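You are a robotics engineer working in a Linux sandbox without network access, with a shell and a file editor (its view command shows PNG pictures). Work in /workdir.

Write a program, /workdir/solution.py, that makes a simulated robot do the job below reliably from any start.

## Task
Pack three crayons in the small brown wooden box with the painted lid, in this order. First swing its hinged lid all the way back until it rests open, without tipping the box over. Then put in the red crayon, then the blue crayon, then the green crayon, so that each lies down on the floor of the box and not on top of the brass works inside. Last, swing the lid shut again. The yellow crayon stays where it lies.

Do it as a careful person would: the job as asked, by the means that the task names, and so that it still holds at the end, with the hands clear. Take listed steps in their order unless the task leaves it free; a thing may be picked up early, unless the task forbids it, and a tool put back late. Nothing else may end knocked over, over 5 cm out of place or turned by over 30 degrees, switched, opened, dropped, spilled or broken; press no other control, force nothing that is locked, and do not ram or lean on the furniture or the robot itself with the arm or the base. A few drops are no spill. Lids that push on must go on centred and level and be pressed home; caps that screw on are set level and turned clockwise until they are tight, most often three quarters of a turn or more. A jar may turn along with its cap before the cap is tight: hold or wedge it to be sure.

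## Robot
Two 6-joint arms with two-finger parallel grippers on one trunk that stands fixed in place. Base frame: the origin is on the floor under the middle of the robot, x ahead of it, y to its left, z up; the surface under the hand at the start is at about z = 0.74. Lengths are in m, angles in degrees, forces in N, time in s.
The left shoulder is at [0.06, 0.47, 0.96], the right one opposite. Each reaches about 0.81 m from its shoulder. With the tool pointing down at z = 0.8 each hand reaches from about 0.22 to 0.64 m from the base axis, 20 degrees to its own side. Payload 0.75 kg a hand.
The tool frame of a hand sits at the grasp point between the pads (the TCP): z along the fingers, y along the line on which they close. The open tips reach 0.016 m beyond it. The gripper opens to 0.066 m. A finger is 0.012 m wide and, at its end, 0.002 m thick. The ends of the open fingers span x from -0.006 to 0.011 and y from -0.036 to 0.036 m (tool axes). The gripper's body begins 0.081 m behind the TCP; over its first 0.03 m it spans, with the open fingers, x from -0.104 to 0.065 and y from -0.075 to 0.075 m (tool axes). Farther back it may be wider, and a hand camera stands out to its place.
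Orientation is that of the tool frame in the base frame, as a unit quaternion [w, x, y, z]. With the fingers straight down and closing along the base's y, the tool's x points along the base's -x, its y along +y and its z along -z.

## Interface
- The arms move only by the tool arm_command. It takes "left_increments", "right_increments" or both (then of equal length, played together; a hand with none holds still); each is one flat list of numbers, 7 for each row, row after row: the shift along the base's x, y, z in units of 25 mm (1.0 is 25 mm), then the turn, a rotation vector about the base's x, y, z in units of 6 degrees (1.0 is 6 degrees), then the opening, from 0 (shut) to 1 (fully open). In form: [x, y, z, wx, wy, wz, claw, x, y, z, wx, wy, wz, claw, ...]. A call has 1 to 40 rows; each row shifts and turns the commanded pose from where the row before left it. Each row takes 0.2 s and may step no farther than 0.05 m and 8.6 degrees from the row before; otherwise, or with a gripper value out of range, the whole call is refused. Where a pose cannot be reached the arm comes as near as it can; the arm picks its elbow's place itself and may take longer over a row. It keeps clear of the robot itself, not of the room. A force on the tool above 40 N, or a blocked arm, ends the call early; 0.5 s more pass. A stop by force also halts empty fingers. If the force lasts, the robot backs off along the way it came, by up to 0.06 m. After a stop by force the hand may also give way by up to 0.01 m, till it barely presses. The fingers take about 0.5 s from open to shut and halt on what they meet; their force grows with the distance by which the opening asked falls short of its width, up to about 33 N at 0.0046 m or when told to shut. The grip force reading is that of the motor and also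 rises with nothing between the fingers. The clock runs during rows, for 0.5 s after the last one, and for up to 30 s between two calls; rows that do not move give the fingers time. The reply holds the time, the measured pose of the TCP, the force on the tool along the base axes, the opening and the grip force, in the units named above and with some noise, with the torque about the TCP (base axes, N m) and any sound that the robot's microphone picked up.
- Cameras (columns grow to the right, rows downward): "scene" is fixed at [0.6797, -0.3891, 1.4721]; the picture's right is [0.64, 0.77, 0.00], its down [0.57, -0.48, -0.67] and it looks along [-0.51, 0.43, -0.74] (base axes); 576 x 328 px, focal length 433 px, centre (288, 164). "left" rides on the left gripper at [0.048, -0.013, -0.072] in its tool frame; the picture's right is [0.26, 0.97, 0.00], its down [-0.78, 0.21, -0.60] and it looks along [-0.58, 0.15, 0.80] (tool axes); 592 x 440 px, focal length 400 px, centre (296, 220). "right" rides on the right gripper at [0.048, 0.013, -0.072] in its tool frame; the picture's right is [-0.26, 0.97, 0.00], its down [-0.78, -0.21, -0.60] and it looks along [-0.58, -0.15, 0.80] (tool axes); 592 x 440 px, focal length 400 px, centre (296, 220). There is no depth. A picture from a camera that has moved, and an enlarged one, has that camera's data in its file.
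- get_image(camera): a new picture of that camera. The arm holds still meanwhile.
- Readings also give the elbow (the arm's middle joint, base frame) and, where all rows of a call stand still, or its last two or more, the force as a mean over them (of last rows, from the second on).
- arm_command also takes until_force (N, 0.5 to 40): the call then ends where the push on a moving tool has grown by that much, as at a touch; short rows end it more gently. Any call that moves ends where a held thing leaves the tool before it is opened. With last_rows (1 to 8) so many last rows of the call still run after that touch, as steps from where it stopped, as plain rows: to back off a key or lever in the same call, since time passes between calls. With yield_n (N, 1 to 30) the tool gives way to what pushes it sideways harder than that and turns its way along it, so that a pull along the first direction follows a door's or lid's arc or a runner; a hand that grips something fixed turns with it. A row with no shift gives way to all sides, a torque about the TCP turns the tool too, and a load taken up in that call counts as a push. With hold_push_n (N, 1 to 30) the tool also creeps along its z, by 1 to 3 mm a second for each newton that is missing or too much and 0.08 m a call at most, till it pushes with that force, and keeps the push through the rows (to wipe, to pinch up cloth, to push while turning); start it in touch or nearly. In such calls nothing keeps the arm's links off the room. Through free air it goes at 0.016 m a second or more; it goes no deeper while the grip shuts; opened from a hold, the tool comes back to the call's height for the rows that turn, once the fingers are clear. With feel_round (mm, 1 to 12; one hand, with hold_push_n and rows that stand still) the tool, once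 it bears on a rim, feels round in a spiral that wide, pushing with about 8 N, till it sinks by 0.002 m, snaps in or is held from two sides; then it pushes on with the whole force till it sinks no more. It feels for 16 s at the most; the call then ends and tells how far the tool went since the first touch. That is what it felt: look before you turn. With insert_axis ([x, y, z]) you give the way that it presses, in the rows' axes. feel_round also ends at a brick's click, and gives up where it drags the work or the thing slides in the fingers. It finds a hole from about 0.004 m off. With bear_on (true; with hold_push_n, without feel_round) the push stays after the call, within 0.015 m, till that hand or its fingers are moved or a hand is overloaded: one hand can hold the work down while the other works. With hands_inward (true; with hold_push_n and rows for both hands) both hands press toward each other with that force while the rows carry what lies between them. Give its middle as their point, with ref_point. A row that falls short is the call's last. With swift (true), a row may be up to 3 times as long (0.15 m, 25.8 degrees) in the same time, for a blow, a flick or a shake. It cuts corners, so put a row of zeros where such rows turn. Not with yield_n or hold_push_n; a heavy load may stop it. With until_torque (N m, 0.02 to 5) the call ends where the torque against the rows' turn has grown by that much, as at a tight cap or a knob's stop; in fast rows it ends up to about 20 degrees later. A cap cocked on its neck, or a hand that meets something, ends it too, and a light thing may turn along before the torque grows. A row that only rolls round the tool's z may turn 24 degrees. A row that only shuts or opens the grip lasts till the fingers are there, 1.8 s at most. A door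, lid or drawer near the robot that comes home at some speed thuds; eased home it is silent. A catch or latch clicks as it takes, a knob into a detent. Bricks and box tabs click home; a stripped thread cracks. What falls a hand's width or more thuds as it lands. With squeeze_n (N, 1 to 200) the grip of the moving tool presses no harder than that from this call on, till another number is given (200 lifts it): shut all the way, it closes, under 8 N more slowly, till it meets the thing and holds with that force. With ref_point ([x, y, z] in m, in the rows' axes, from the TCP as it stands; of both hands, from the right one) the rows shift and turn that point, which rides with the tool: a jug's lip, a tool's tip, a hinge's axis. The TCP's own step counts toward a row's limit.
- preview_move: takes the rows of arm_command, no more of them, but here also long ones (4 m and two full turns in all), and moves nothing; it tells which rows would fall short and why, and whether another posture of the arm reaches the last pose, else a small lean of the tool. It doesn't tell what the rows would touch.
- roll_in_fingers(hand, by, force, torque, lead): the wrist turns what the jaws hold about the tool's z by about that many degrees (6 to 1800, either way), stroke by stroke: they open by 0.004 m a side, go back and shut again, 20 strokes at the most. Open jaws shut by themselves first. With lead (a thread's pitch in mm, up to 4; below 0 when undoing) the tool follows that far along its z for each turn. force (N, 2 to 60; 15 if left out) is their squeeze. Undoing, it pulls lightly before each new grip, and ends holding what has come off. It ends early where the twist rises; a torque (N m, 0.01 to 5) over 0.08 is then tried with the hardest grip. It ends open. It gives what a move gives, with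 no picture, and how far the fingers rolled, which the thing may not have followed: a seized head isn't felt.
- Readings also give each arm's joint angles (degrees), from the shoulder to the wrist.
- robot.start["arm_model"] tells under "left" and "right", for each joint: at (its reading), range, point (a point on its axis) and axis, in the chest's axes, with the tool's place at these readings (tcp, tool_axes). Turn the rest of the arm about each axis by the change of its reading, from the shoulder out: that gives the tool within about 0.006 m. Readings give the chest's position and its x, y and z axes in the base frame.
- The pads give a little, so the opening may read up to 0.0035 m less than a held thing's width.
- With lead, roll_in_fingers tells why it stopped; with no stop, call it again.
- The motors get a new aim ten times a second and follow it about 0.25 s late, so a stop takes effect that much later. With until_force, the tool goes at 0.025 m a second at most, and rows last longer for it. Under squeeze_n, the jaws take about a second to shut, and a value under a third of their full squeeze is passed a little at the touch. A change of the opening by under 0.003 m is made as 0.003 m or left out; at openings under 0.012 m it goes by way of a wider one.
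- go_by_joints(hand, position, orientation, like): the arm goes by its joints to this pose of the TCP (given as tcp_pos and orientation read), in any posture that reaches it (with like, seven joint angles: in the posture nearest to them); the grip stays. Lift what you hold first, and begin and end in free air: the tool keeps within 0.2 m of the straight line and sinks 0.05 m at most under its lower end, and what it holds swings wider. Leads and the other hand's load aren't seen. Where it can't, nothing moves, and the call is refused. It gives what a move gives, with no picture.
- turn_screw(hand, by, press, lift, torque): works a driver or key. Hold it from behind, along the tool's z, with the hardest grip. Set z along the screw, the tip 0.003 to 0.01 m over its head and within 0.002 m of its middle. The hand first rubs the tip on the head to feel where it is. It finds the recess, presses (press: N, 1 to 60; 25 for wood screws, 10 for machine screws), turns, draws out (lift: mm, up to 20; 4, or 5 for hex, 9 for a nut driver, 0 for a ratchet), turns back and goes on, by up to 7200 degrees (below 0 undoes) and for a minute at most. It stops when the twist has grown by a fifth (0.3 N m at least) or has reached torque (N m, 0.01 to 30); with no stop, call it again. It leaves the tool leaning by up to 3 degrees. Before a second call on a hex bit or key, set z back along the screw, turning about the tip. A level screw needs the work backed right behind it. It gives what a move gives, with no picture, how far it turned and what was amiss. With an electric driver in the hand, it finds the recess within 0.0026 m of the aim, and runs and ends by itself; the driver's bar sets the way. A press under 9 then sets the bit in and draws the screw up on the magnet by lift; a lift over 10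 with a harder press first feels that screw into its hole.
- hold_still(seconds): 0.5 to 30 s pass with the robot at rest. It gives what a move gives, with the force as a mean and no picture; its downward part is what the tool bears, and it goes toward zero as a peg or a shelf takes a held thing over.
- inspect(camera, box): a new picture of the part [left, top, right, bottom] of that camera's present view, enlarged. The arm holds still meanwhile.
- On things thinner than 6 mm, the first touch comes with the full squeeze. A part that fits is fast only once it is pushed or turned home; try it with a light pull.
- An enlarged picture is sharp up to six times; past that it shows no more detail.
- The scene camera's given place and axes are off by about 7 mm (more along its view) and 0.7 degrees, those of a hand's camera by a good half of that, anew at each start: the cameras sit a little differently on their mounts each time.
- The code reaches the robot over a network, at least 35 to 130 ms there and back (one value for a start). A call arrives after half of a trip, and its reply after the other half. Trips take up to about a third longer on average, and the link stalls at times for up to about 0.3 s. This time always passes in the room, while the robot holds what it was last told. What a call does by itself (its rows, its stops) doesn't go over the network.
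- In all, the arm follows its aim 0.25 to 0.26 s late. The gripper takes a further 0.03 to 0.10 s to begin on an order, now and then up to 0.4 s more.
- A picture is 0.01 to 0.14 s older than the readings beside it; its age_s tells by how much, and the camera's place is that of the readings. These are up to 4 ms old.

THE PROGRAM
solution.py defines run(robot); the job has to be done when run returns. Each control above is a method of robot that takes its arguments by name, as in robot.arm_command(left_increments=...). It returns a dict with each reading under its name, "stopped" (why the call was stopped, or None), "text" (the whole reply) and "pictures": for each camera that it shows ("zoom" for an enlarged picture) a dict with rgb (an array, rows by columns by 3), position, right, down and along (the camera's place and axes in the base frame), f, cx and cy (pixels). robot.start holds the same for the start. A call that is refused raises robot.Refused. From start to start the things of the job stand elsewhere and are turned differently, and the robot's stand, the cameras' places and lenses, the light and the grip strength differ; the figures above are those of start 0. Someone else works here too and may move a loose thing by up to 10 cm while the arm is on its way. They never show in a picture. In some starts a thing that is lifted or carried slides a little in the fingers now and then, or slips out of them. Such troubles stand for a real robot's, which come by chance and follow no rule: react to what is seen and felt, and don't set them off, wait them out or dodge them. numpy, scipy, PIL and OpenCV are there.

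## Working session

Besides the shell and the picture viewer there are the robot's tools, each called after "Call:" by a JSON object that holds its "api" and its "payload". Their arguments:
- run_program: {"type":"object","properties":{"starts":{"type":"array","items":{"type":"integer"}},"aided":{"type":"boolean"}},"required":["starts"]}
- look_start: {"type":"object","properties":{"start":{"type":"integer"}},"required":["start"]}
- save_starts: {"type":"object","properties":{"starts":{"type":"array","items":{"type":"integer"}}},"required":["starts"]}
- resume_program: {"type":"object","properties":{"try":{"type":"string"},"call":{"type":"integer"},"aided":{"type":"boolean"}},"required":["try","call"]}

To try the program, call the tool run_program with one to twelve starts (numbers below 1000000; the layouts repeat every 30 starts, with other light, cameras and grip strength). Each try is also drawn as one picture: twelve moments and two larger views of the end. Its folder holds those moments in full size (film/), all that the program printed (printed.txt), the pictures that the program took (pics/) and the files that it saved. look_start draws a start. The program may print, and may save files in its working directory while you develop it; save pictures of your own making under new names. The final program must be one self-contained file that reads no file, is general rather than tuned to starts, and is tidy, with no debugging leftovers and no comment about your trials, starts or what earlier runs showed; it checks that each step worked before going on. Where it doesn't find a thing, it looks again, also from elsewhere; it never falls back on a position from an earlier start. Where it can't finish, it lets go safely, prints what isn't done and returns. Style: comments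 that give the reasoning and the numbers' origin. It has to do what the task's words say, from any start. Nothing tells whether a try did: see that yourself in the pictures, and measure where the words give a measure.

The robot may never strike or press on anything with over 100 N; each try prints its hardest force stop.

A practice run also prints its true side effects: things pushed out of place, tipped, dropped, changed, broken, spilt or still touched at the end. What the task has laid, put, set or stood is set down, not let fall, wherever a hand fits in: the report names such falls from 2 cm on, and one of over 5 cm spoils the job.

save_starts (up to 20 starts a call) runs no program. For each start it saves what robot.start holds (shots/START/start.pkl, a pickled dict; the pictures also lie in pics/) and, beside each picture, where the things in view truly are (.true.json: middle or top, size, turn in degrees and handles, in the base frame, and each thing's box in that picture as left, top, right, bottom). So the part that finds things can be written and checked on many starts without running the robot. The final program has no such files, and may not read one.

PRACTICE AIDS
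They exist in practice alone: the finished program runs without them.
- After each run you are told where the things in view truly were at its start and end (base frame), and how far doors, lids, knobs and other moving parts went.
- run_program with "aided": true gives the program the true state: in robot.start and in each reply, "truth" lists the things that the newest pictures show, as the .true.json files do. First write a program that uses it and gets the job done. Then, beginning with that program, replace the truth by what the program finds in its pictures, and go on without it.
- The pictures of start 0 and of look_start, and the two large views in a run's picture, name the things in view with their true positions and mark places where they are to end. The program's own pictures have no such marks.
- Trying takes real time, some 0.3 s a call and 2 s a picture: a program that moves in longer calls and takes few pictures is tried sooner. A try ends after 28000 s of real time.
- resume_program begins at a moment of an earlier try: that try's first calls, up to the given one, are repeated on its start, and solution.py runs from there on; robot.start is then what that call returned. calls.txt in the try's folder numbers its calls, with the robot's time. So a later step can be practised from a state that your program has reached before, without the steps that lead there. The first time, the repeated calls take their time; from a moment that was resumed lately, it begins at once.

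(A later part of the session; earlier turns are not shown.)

```bash
cd /workdir; grep -v 'far \|notice\|track scene' runs/014_start0/notes.txt | sed -n '18,64p' | cut -c1-230; echo; grep -v 'far \|notice\|track scene' runs/014_start17/notes.txt | head -75| cut -c1-230
```

```text
 42 ## Done: open the lid
 46 on table red 0.802 inbox [44.9 -257 5 149 -0] err [-4 -2.2 0] yaw -2 dip -0/0
 46 direct red 0.235 right rear [-0.534 6.69 -29.7] 1.09
 48 track right 0.85 box [454 30 -39] lid 100.2 /[100] err [0.4 -5] -0.2
 50 track right 0.811 box [454 29 -39] lid 100.3 /[100] err [0.6 -5.3] -0.2
 54 hover 1 inbox [46 -260 5 151 -0] err [-2.9 -4.4 0] yaw -1 dip -0/0
 57 down miss [-0.6 -0.4 -1.4] 0.3 F [-12 -11.4 9.3]
 58 grip 0.0096 miss [-0.3 0.3 -1] 0.6 F [6.4 3.5 0.5]
 59 entry 0.261 [0.838 25 35.8 46]
 64 hold 0.689 [0.679 0.0112 0.229 0.0366 0.628] inbox [-13.2 26.8 115 -1.1 24.3] err [-2.7 -5.3 -0.6] yaw 15 dip 24/42 true inbox [-13 28 116] z [91 142]
 64 track right 0.75 box [455 29 -39] lid 100.2 /[100] err [1.1 -4.9] 0.4
 69 hold 0.727 [0.0543 -0.0841 -0.152 0.0825 0.226] inbox [-7.6 33.2 69.1 -0.2 25.1] err [-3.4 -5.9 -0.9] yaw 16 dip 25/43 true inbox [-8 35 70] z [44 96]
 69 track right 0 box [455 29 -39] lid 100.2 /[100] err [1.1 -4.9] 0.4
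 70 low miss [-0.6 0.2 -0.1] 0.0 F [-13.4 -13.1 4.8]
 71 inserted box [455 29 -39] lid 100.2 /[100] err [1.1 -4.9] 0.4 inbox [1.6 36.4 45.1 0.1 25.2] err [-3.3 -6 -0.9] yaw 17 dip 25/43 true inbox [1 38 46] z [20 72] miss [-2.6 2.5 1.7] 0.3 F [-13.7 -11.8 6.1]
 78 track right 0.8 box [455 31 -40] lid 100.2 /[100] err [0.8 -5.6] 0.1
 80 track right 0.723 box [455 31 -40] lid 100.2 /[100] err [1.2 -5.5] 0.2
 80 in box red 0.929 inbox [-6.7 39.3 32.4 2.8 6.2] err [-6.6 -4.5 7.4] yaw 3 dip 6/0 true inbox [-3 41 25] z [20 31]
 80 in box red [0.605 0.42] inbox [-4.7 35.9 28.1 1.7 3.5] err [-7.3 -7.3 3.1] yaw 2 dip 3/0 true inbox [-3 41 25] z [20 31]
 80 ## Done: pack the red crayon
 84 on table blue 0.889 inbox [-224 59.3 5 -102 0] err [-0.3 -1.5 0] yaw 0 dip 0/0
 84 direct blue 0.294 left crank end [0.924 3.01 -30.6] -0.165
 86 track left 0.84 box [455 32 -40] lid 100.1 /[100] err [0.5 -4.7] 0.5
 88 track left 0.798 box [456 32 -39] lid 100.2 /[100] err [0.5 -4.3] 0.5
 91 hover 0.988 inbox [-224 59.3 5.1 -102 -0] err [-0.3 -1.6 0.1] yaw 0 dip -0/0
 96 down miss [1.2 -1.6 0.4] 0.5 F [2.7 -1.9 6.4]
 97 grip 0.0096 miss [0.3 -0.9 0.3] 0.4 F [3.4 -1.9 0.3]
 98 entry 0.25 [0.541 29.7 32.9 46]
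103 hold 0.889 [-0.193 -0.0242 -0.463 0.0496 -1.09] inbox [49.9 10 123 -89.4 30.3] err [-5.9 -2.6 2.9] yaw 18 dip 30/48 true inbox [54 12 120] z [88 152]
103 track left 0.875 box [456 32 -39] lid 100.2 /[100] err [0.9 -4.1] 0.6
108 hold 1 [0.084 0.0078 -0.126 -0.0265 -0.0994] inbox [55.8 5 70.9 -89.5 29.7] err [-5.6 -1.2 2.9] yaw 18 dip 30/47 true inbox [60 6 68] z [36 99]
108 track left 0 box [456 32 -39] lid 100.2 /[100] err [0.9 -4.1] 0.6
109 low miss [-1.1 -1.8 0.2] 0.6 F [-13.3 18.8 4.2]
110 inserted box [456 32 -39] lid 100.2 /[100] err [0.3 -3.3] 0.6 inbox [61.2 -0.7 53.1 -90 30.3] err [-4.1 -2.1 2.1] yaw 19 dip 30/46 true inbox [63 1 51] z [20 82] miss [5.2 2.9 6.5] 0.6 F [-7 15.5 7.1]
117 track left 0.948 box [456 33 -40] lid 100.2 /[100] err [-0.2 -3.4] 0.3
119 track left 0.84 box [456 32 -40] lid 100.2 /[100] err [-0.2 -3.6] 0.3
119 in box blue 1 inbox [68.3 2.9 40.6 -89.4 24.7] err [-1.1 -4.1 -3.4] yaw 1 dip 25/23 true inbox [66 3 44] z [21 66]
119 in box blue [0.605 0.543] inbox [66.9 1.9 45.3 -90.9 21.5] err [-2.3 -4.2 1.3] yaw -1 dip 22/23 true inbox [66 3 44] z [21 66]
121 track left 0.741 box [456 33 -40] lid 100.2 /[100] err [-0 -3.1] 0.3
123 track left 0.77 box [456 32 -40] lid 100.2 /[100] err [-0 -3.5] 0.4
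123 in box blue 1 inbox [66.8 2.6 39.5 -87.4 21.5] err [-2.2 -3.3 -4.5] yaw 3 dip 22/23 true inbox [66 3 44] z [21 66]
123 in box blue [0.667 0.716] inbox [66.6 2.1 45.7 -91.7 20.4] err [-1.8 -2.8 1.7] yaw -1 dip 20/23 true inbox [66 3 44] z [21 66]
123 direct blue 1.59 right crank end [-1 -12.2 -33] 4.31
126 relay 1.53 right left [-0.845 -11.8 -31.4] 4.31 [0.327 -0.0534 0.745 -1.03 -0]
129 track right 0.807 box [456 33 -40] lid 100.1 /[100] err [-0.1 -2.5] 0.4
131 track right 0.767 box [456 33 -39] lid 100.1 /[100] err [-0.5 -2.7] 0.7
134 hover 0.698 inbox [67.4 0.5 45.6 -92.1 20.4] err [-2.8 -4.2 1.6] yaw -1 dip 20/23 true inbox [66 3 44] z [21 66]

  7 locate box 2.38 [0.831 0.819 0.821 0.593]
  7    pinch right 2.12 [-20 -25 -84 6 3 -22 -27 -84 6 1]
  7    pinch left 83.1 [-72 -11 -75 5 13 -74 29 -95 5 13]
  9 track right 0.811 box [581 -50 38] lid -0.0 /[-0] err [-2.6 0.9] -0.1
 11 track right 0.831 box [581 -50 38] lid -0.0 /[-0] err [-3.1 0.7] -0.1
 11 machine[0.542 -0.366 -3.5] true [0.552, -0.365, 0.876] 0.0
 11    pinch right 2.48 [-25 -24 -85 6 4 -21 -26 -86 6 3]
 11 plan_pinch right 2.48 -6.65e-15 55
 17 track right 0.906 box [581 -50 38] lid -0.0 /[-0] err [-3 0.8] -0.3
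 20 tab width 0.0388 miss [1 -0.7 -0.6] 0.6 F [23.7 21.3 0]
 23 ## Lid: stopped in row 7 (right hand): the force on the tool passed its limit at 40 N (the readings are from after the stop); the commanded pose is now the measured one
 28 track right 0.879 box [578 -42 31] lid 48.4 /[48.6] err [-2 -2] -0.5
 30 track right 0.809 box [579 -41 32] lid 48.4 /[48.6] err [-1.2 -2] -0.1
 30    push right 1.01 [-38 -60 28 -53 -38 38 -19 3 -0 -41]
 30    push left 8.14 [-61 -33 157 -66 -29 -40 -24 41 4 -31]
 30    push right 0.872 [-20 -59 -163 -63 -36 -27 -60 15 5 -25]
 30    push left 10.2 [-56 8 228 -66 -48 -51 -23 12 2 -40]
 30    push right 1.01 [-38 -60 28 -53 -38 38 -19 3 -0 -41]
 30 plan_push right 1.01 48.4 100
 41 pushed miss [3.4 -2.1 -0.5] 0.9 F [-22 -15 -0.3]
 45 track right 0.884 box [579 -39 30] lid 98.3 /[97.9] err [-2.6 -1.7] -0.1
 47 track right 0.676 box [580 -39 30] lid 98.2 /[97.9] err [-1.8 -2.3] -0.2
 47 ## Done: open the lid
 49 on table red 0.617 inbox [-300 90 5 70.3 -0] err [-1.9 -0.1 0] yaw -1 dip -0/0
 49 direct red 0.814 right rear [-0.203 -5.45 -14.9] 2.18
 52 hover 1 inbox [-300 89.6 5 70.5 0] err [-1.5 -0.3 0] yaw -1 dip 0/0
 57 down miss [-0.2 0.4 -1.1] 0.2 F [0.8 3 7.7]
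 58 grip 0.0095 miss [-0.6 0.7 -0.9] 0.3 F [-1.8 -1 -0.2]
 59 entry 0.813 [-0.755 33.4 -22.5 51.9]
 64 hold 0.865 [0.431 -0.0407 -0.392 0.192 -0.0783] inbox [5.2 27 125 -180 33.5] err [-0.8 -2.2 -0.9] yaw -14 dip 34/40 true inbox [5 27 126] z [95 157]
 64 track right 0.767 box [579 -38 30] lid 97.9 /[97.9] err [-1.9 -1.5] -0.2
 69 hold 0.818 [0.108 0.026 -0.11 0.104 -0.344] inbox [-2.9 31.8 74 -180 33.8] err [-1.2 -3 -1] yaw -14 dip 34/40 true inbox [-2 32 75] z [44 106]
 69 track right 0 box [579 -38 30] lid 97.9 /[99.5] err [-1.9 -1.5] -0.2
 70 low miss [2.2 -0.8 5.4] 0.7 F [6 2.4 8]
 71 inserted box [579 -38 30] lid 97.9 /[100] err [-0.2 -2.5] -0.2 TILT 2 inbox [-13.3 38.2 51.6 179 33.3] err [-1.4 -3.6 -0.4] yaw -14 dip 33/40 true inbox [-10 38 52] z [22 82] miss [-0.1 2.2 2.3] 0.6 F [23.1 17.4 -8]
 78 track right 0.7 box [576 -37 28] lid 97.9 /[99.7] err [-1.2 -1.3] -0.3
 80 track right 0.822 box [575 -37 28] lid 97.9 /[99.7] err [-1.3 -1.1] -0.3
 80 in box red 0.998 inbox [-2.2 37.1 38.6 179 -21.6] err [1.1 -4.7 13.6] yaw 1 dip -22/0 true inbox [-2 41 25] z [20 31]
 80 in box red [1 0] inbox [-5.4 39.6 40.3 179 -9.9] err [-0.4 -5.2 15.3] yaw 1 dip -10/0 true inbox [-2 41 25] z [20 31]
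 82 track right 0.818 box [577 -37 28] lid 98.0 /[99.7] err [0 -2.7] -0.5
 84 track right 0.746 box [577 -37 28] lid 98.0 /[99.7] err [-0 -2.4] -0.4
 84 in box red 0.999 inbox [-5.8 36.6 32.7 176 -3.2] err [-0 -7.4 7.7] yaw -2 dip -3/0 true inbox [-2 41 25] z [20 31]
 84 in box red [1 0.983] inbox [-3.8 39.3 29 178 -0.9] err [-0.1 -6.2 4] yaw -1 dip -1/0 true inbox [-2 41 25] z [20 31]
 84 ## Done: pack the red crayon
 88 on table blue 0.951 inbox [-214 274 5 -108 -0] err [-1.1 -0.1 0] yaw -0 dip -0/0
 88 direct blue 2.81 right front [-0.581 -17.8 -33] -0.599
 90 relay 0.885 left right [0.592 -6.25 -20.5] -6.19 [0.314 0.116 0.745 1.54 -0]
 93 hover 0.864 inbox [-214 274 5 -108 -0] err [-1.9 -0.3 0] yaw -1 dip -0/0
 95 down miss [-1 -0.9 -1.8] 0.6 F [2.5 -1.7 5.8]
 96 grip 0.0095 miss [-0.7 -0.5 -1.8] 0.6 F [0.2 -2 0.1]
 99 hold 0.931 [0.261 0.205 0.907 0.0713 1.29] inbox [-160 262 38.9 61.2 -0.6] err [-2.7 -1.1 -2.1] yaw -1 dip -1/1
101 laid miss [-1.2 1.7 -1.6] 0.2 F [-5.8 10.5 7]
106 on table blue 0.679 inbox [-161 260 5 61.4 -0] err [-1.7 0.2 0] yaw -0 dip -0/0
110 hover 0.775 inbox [-158 257 5 61.4 -0] err [1.5 -1.2 0] yaw -0 dip -0/0
112 down miss [1.2 -1 -1] 0.1 F [-10.4 -21.7 5.7]
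113 grip 0.0095 miss [1.9 0.2 0.3] 0.4 F [8 15.9 0.4]
114 entry 0.695 [-0.294 38.1 24.9 45.7]
119 hold 0.694 [0.407 0.0159 0.34 -0.00786 -0.016] inbox [-50.3 10.8 129 -90.3 38.2] err [0.5 -3.3 0] yaw 16 dip 38/45 true inbox [-51 11 129] z [95 163]
119 track right 0.772 box [576 -39 27] lid 98.0 /[99.7] err [-1.6 -3.3] -0.7
123 hold 0.667 [-0.0247 0.0287 0.28 -0.00952 -0.163] inbox [-54.6 2 77 -88.9 37.7] err [-0.3 -3.9 -1] yaw 16 dip 38/45 true inbox [-54 3 78] z [45 112]
123 track right 0 box [576 -39 27] lid 98.0 /[99.7] err [-1.6 -3.3] -0.7
124 low miss [1 1 1.9] 0.7 F [3 3.8 6]
125 inserted box [576 -39 27] lid 98.0 /[99.7] err [-1.6 -3.3] -0.7 inbox [-60 -7.7 52.4 -90.2 38.1] err [0.4 -4.1 -1.6] yaw 16 dip 38/45 true inbox [-60 -7 54] z [20 87] miss [-1.6 1.2 0.1] 0.2 F [1.8 3.1 6.3]
132 track right 0.821 box [577 -39 27] lid 98.1 /[99.7] err [-1.2 -3.3] -0.8
134 track right 0.712 box [576 -38 27] lid 98.1 /[99.7] err [-1.5 -2.2] -0.7
134 in box blue 1 inbox [-63.1 -7.3 37.2 -94.1 21.7] err [3 -6.1 -5.8] yaw 30 dip 22/65 true inbox [-64 -2 43] z [20 65]
134 in box blue [0.877 0.988] inbox [-64.8 -4.1 41.6 -90.9 17.9] err [1.2 -5 -1.4] yaw 33 dip 18/65 true inbox [-64 -2 43] z [20 65]
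136 track right 0.777 box [577 -39 27] lid 98.1 /[99.7] err [-0.9 -4.4] -0.8
138 track right 0.677 box [577 -39 27] lid 98.2 /[99.7] err [-1.2 -3.4] -0.7
138 in box blue 1 inbox [-65.6 -4.2 40.6 -91.9 25.7] err [0.1 -5.4 -2.4] yaw 32 dip 26/65 true inbox [-64 -2 43] z [20 65]
138 in box blue [0.864 0.951] inbox [-65.2 -2.9 44.7 -89.7 19.5] err [-0.1 -5 1.7] yaw 34 dip 20/65 true inbox [-64 -2 43] z [20 65]
138 direct blue 5.42 right front [-0.789 -2.47 -33] 24.4
141 relay 5.16 right right [-0.0951 0.19 -15.2] 23.1 [0.296 -0.092 0.745 3.13 -0]
144 hover 0 inbox [-65.2 -2.9 44.7 -89.7 19.5] err [-0.1 -5 1.7] yaw 34 dip 20/65 true inbox [-64 -2 43] z [20 65]
144 ## Setback: the blue crayon is not where it was
```

View /workdir/runs/013_start0/film.png

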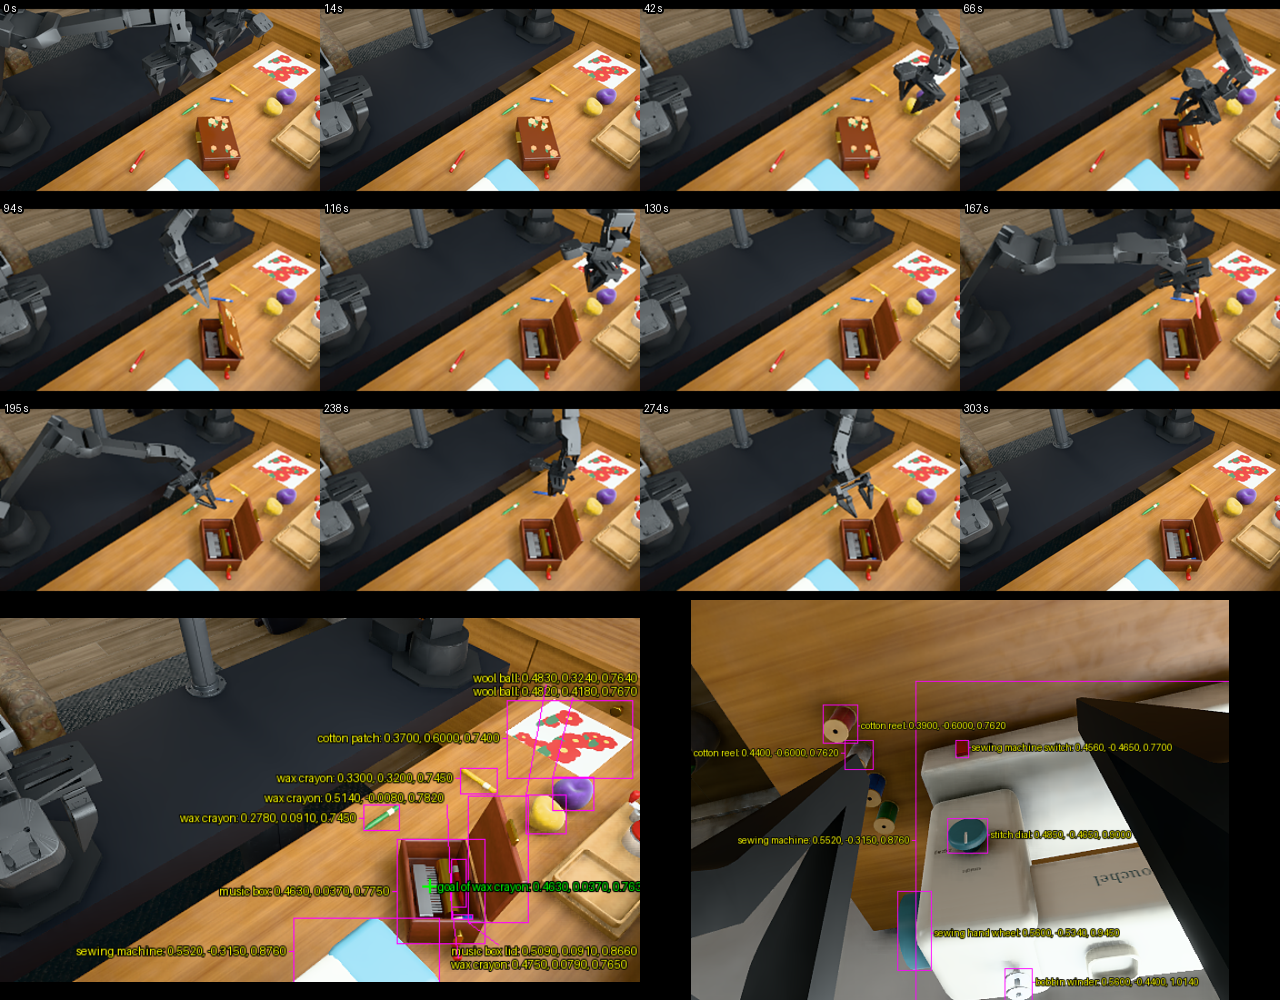

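```bash
cd /workdir; sed -n '1,3p;100,135p' runs/014_start0/calls.txt | cut -c1-110; grep -v 'far \|notice\|track' runs/014_start0/notes.txt | sed -n '44,200p' | grep 'in box blue \[\|grip\|down' | cut -c1-200
```

```text
1 3.2 s go_by_joints
2 4.6 s arm_command
3 5.5 s go_by_joints
100 286.5 s inspect
101 288.5 s arm_command
102 288.6 s inspect
103 288.9 s get_image
104 292.0 s arm_command
105 293.2 s arm_command
106 294.6 s arm_command
107 296.0 s arm_command
108 296.1 s get_image
109 299.0 s arm_command
110 301.6 s arm_command
111 301.8 s get_image
112 301.9 s get_image
113 303.5 s arm_command
114 306.5 s arm_command
115 310.2 s arm_command
116 312.0 s arm_command
117 312.1 s get_image
118 315.5 s arm_command
119 315.6 s get_image
120 320.1 s arm_command
121 320.2 s get_image
122 323.5 s arm_command
123 323.6 s get_image
124 347.0 s arm_command
125 348.4 s arm_command
126 348.5 s get_image
127 363.3 s arm_command
128 365.5 s arm_command
129 365.6 s get_image
130 368.7 s arm_command
131 368.8 s get_image
132 373.0 s arm_command
133 380.4 s arm_command
134 380.5 s get_image
135 382.4 s arm_command
148 in box blue [0.617 0.691] inbox [66.8 1.4 46 -91.8 20.1] err [-2.4 -2.9 2] yaw -1 dip 20/23 true inbox [66 4 44] z [21 66]
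164 down miss [5 5.3 18] 2.3 F [-17.5 -16.7 17.1]
165 grip 0 miss [6.3 3.3 19.2] 2.2 F [-10.3 -10 -0.9]
173 in box blue [0.568 0.63] inbox [67.2 1.6 45.2 -91.2 21.2] err [-2.9 -3 1.2] yaw -1 dip 21/23 true inbox [67 3 44] z [21 66]
189 down miss [5.6 5 18.4] 2.1 F [-21.2 -19.5 22.9]
190 grip 0 miss [7.3 4.9 22.3] 2.2 F [-12.2 -12.4 -1.2]
197 in box blue [0.543 0.543] inbox [67.5 1.5 45.2 -89.6 24.1] err [-2.3 -2.8 1.2] yaw 1 dip 24/23 true inbox [66 2 44] z [21 67]
221 in box blue [0.691 0.787] inbox [66.2 2.9 46.4 -90.6 22.4] err [-4 -3.1 2.4] yaw -0 dip 22/23 true inbox [67 4 44] z [21 67]
237 down miss [-0.3 2 1.9] 0.7 F [-20.3 -16.2 11.2]
238 grip 0 miss [-0.2 -0 -0.8] 0.7 F [14.6 13 -2.9]
245 in box blue [0.704 0.605] inbox [65 1.4 43.9 -91.7 19.8] err [-4.7 -3.1 0.9] yaw 15 dip 20/44 true inbox [65 1 43] z [20 67]
260 down miss [-0 2.9 5.3] 0.8 F [-21.4 -16.2 12.5]
261 grip 0 miss [2.5 4.2 11.4] 1.0 F [-18.3 -13.1 1.4]
268 in box blue [0.642 0.543] inbox [65.8 0.9 44.8 -90.7 18.2] err [-6.1 -3.4 0.8] yaw 10 dip 18/34 true inbox [65 2 44] z [22 65]
278 down miss [0.7 2.3 3.1] 0.6 F [-22.2 -20.3 6.8]
279 grip 0 miss [5.3 -0.1 8.1] 1.2 F [12.7 9.3 0.5]
```

```bash
cd /workdir; ls; ls dev src runs; wc -l src/*; cat dev/build.sh; cat dev/harness.py
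```

```text
dev
pics
runs
shots
solution.py
src
start0
tmp
dev:
__pycache__
ba0.py
build.sh
ed.py
exp009.py
fing0.py
harness.py
lib0.py
mont.py
ov0.py
pics.py
replay.py
sol.py
t_col.py
t_col2.py
t_err.py
t_find.py
t_fr.py
t_fr2.py
t_fr3.py
t_fr4.py
t_grip.py
t_lay.py
t_m.py
t_mask.py
t_pack.py
t_plan.py
t_reg0.py
t_shape.py
t_z.py
tile.py
ut.py

runs:
002_start1
004_start15
004_start8
005_start11
005_start22
005_start4
006_start11
006_start28
007_start11
008_start11
009_start11
010_start11
010_start4
011_start11
011_start4
012_start11
013_start0
014_start0
014_start17

src:
p1_geom.py
p2_edges.py
p3_find.py
p4_belief.py
p5_plan.py
p6_arm.py
p7_job.py
  234 src/p1_geom.py
  298 src/p2_edges.py
  162 src/p3_find.py
  132 src/p4_belief.py
  379 src/p5_plan.py
  111 src/p6_arm.py
  527 src/p7_job.py
 1843 total
#!/bin/bash
cd /workdir; cat src/p*.py > dev/sol.py
"""Dev wrapper: logs every call, compares beliefs with the truth in aided runs."""
import sys; sys.path.insert(0,'/workdir/dev')
import sol, pickle, time, traceback, builtins
from sol import *
class Rec:
    def __init__(s,robot):
        s.r=robot; s.start=robot.start; s.Refused=robot.Refused; s.log=[('start',{},dict(robot.start))]; s.truth=robot.start.get('truth'); s.f=open('notes.txt','w',buffering=1); s.aided=bool(s.truth)
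    def __getattr__(s,n):
        def call(**k):
            o=getattr(s.r,n)(**k); s.log.append((n,k,o))
            if o.get('truth') and o.get('pictures'): s.truth=o['truth']
            return o
        return call
def fmt(a):
    if isinstance(a,(float,np.floating)): return f'{a:.3g}'
    if isinstance(a,(list,tuple,np.ndarray)): return '['+' '.join(fmt(x) for x in a)+']'
    return str(a)
def tbox(T):
    b=[t for t in T or () if t['name']=='music box']
    return (shift([*b[0]['centre'][:2],0.74])@turn(EZ,b[0]['yaw']*DEG),b[0]['tilt']) if b else (None,None)
def cmp_crayon(R,job,P):
    B,_=tbox(R.truth); C=[t for t in R.truth or () if t['name']=='wax crayon']; p=crayon_place(P)
    o=f" inbox {fmt((crayon_place(inverse(job.belief.box())@P)/[MM,MM,MM,DEG,DEG]).round(1))}"
    if not C: return o
    t=min(C,key=lambda t:length(t['centre']-origin(P)))
    o+=f" err {fmt(((origin(P)-t['centre'])/MM).round(1))} yaw {(p[3]/DEG-t['yaw']-90+180)%360-180:.0f} dip {p[4]/DEG:.0f}/{t['tilt']}"
    if B is not None and length(origin(B)-t['centre'])<.2: o+=f" true inbox {fmt((carry(inverse(B),t['centre'])/MM).round())} z {fmt((np.array(t['foot_top_z'])-.74)/MM)}"
    return o
def make_note(R):
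    def note(*a,box=None,crayon=None,miss=None,held=None,peek=None,machine=None):
        o=f'{len(R.log)-1:3d} '+' '.join(fmt(x) for x in a)
        if peek and R.aided: R.get_image(camera=held[1].hand); R.get_image(camera='scene'); box=peek
        if box:
            B,tilt=tbox(R.truth); L=[t['now'] for t in R.truth or () if t['name']=='music box lid']
            o+=f" box {fmt((box.belief.get('box')/[MM,MM,DEG]).round())} lid {box.belief.lid()/DEG:.1f}"
            if B is not None: D=inverse(B)@box.belief.box(); o+=f" /{fmt(L)} err {fmt((origin(D)[:2]/MM).round(1))} {rotation_vector(D)[2]/DEG:.1f}"+(f' TILT {tilt}' if tilt else '')
        if machine and machine.machine is not None:
            o+=fmt([*origin(machine.machine)[:2],rotation_vector(machine.machine)[2]/DEG])
            M=[t for t in R.start.get('truth') or () if t['name']=='sewing machine']
            if M: o+=f" true {M[0]['centre']} {M[0]['yaw']+90}"
        if crayon: o+=cmp_crayon(R,crayon,crayon.crayon())
        if held: o+=cmp_crayon(R,held[0],held[1].tool()@held[0].held)
        if miss:
            F=[e[2][miss[0].hand+'_contact_force'] for e in R.log if miss[0].hand+'_contact_force' in e[2]][-1]
            o+=f" miss {fmt(((origin(miss[0].tool())-origin(miss[1]))/MM).round(1))} {length(rotation_vector(inverse(miss[1])@miss[0].tool()))/DEG:.1f} F {fmt(F)}"
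        print(o,file=R.f)
    return note
def run(robot):
    R=Rec(robot); sol.note=make_note(R); t=time.process_time()
    def pr(*a):
        sol.note('##',*a)
        if a[0]!='Done:': builtins.print(*[str(x)[:110] for x in a])
    sol.print=pr
    try: sol.run(R)
    except Exception: traceback.print_exc(); traceback.print_exc(file=R.f)
    finally:
        pickle.dump(R.log,open('log.pkl','wb')); print('calls',len(R.log),'cpu',round(time.process_time()-t))
```

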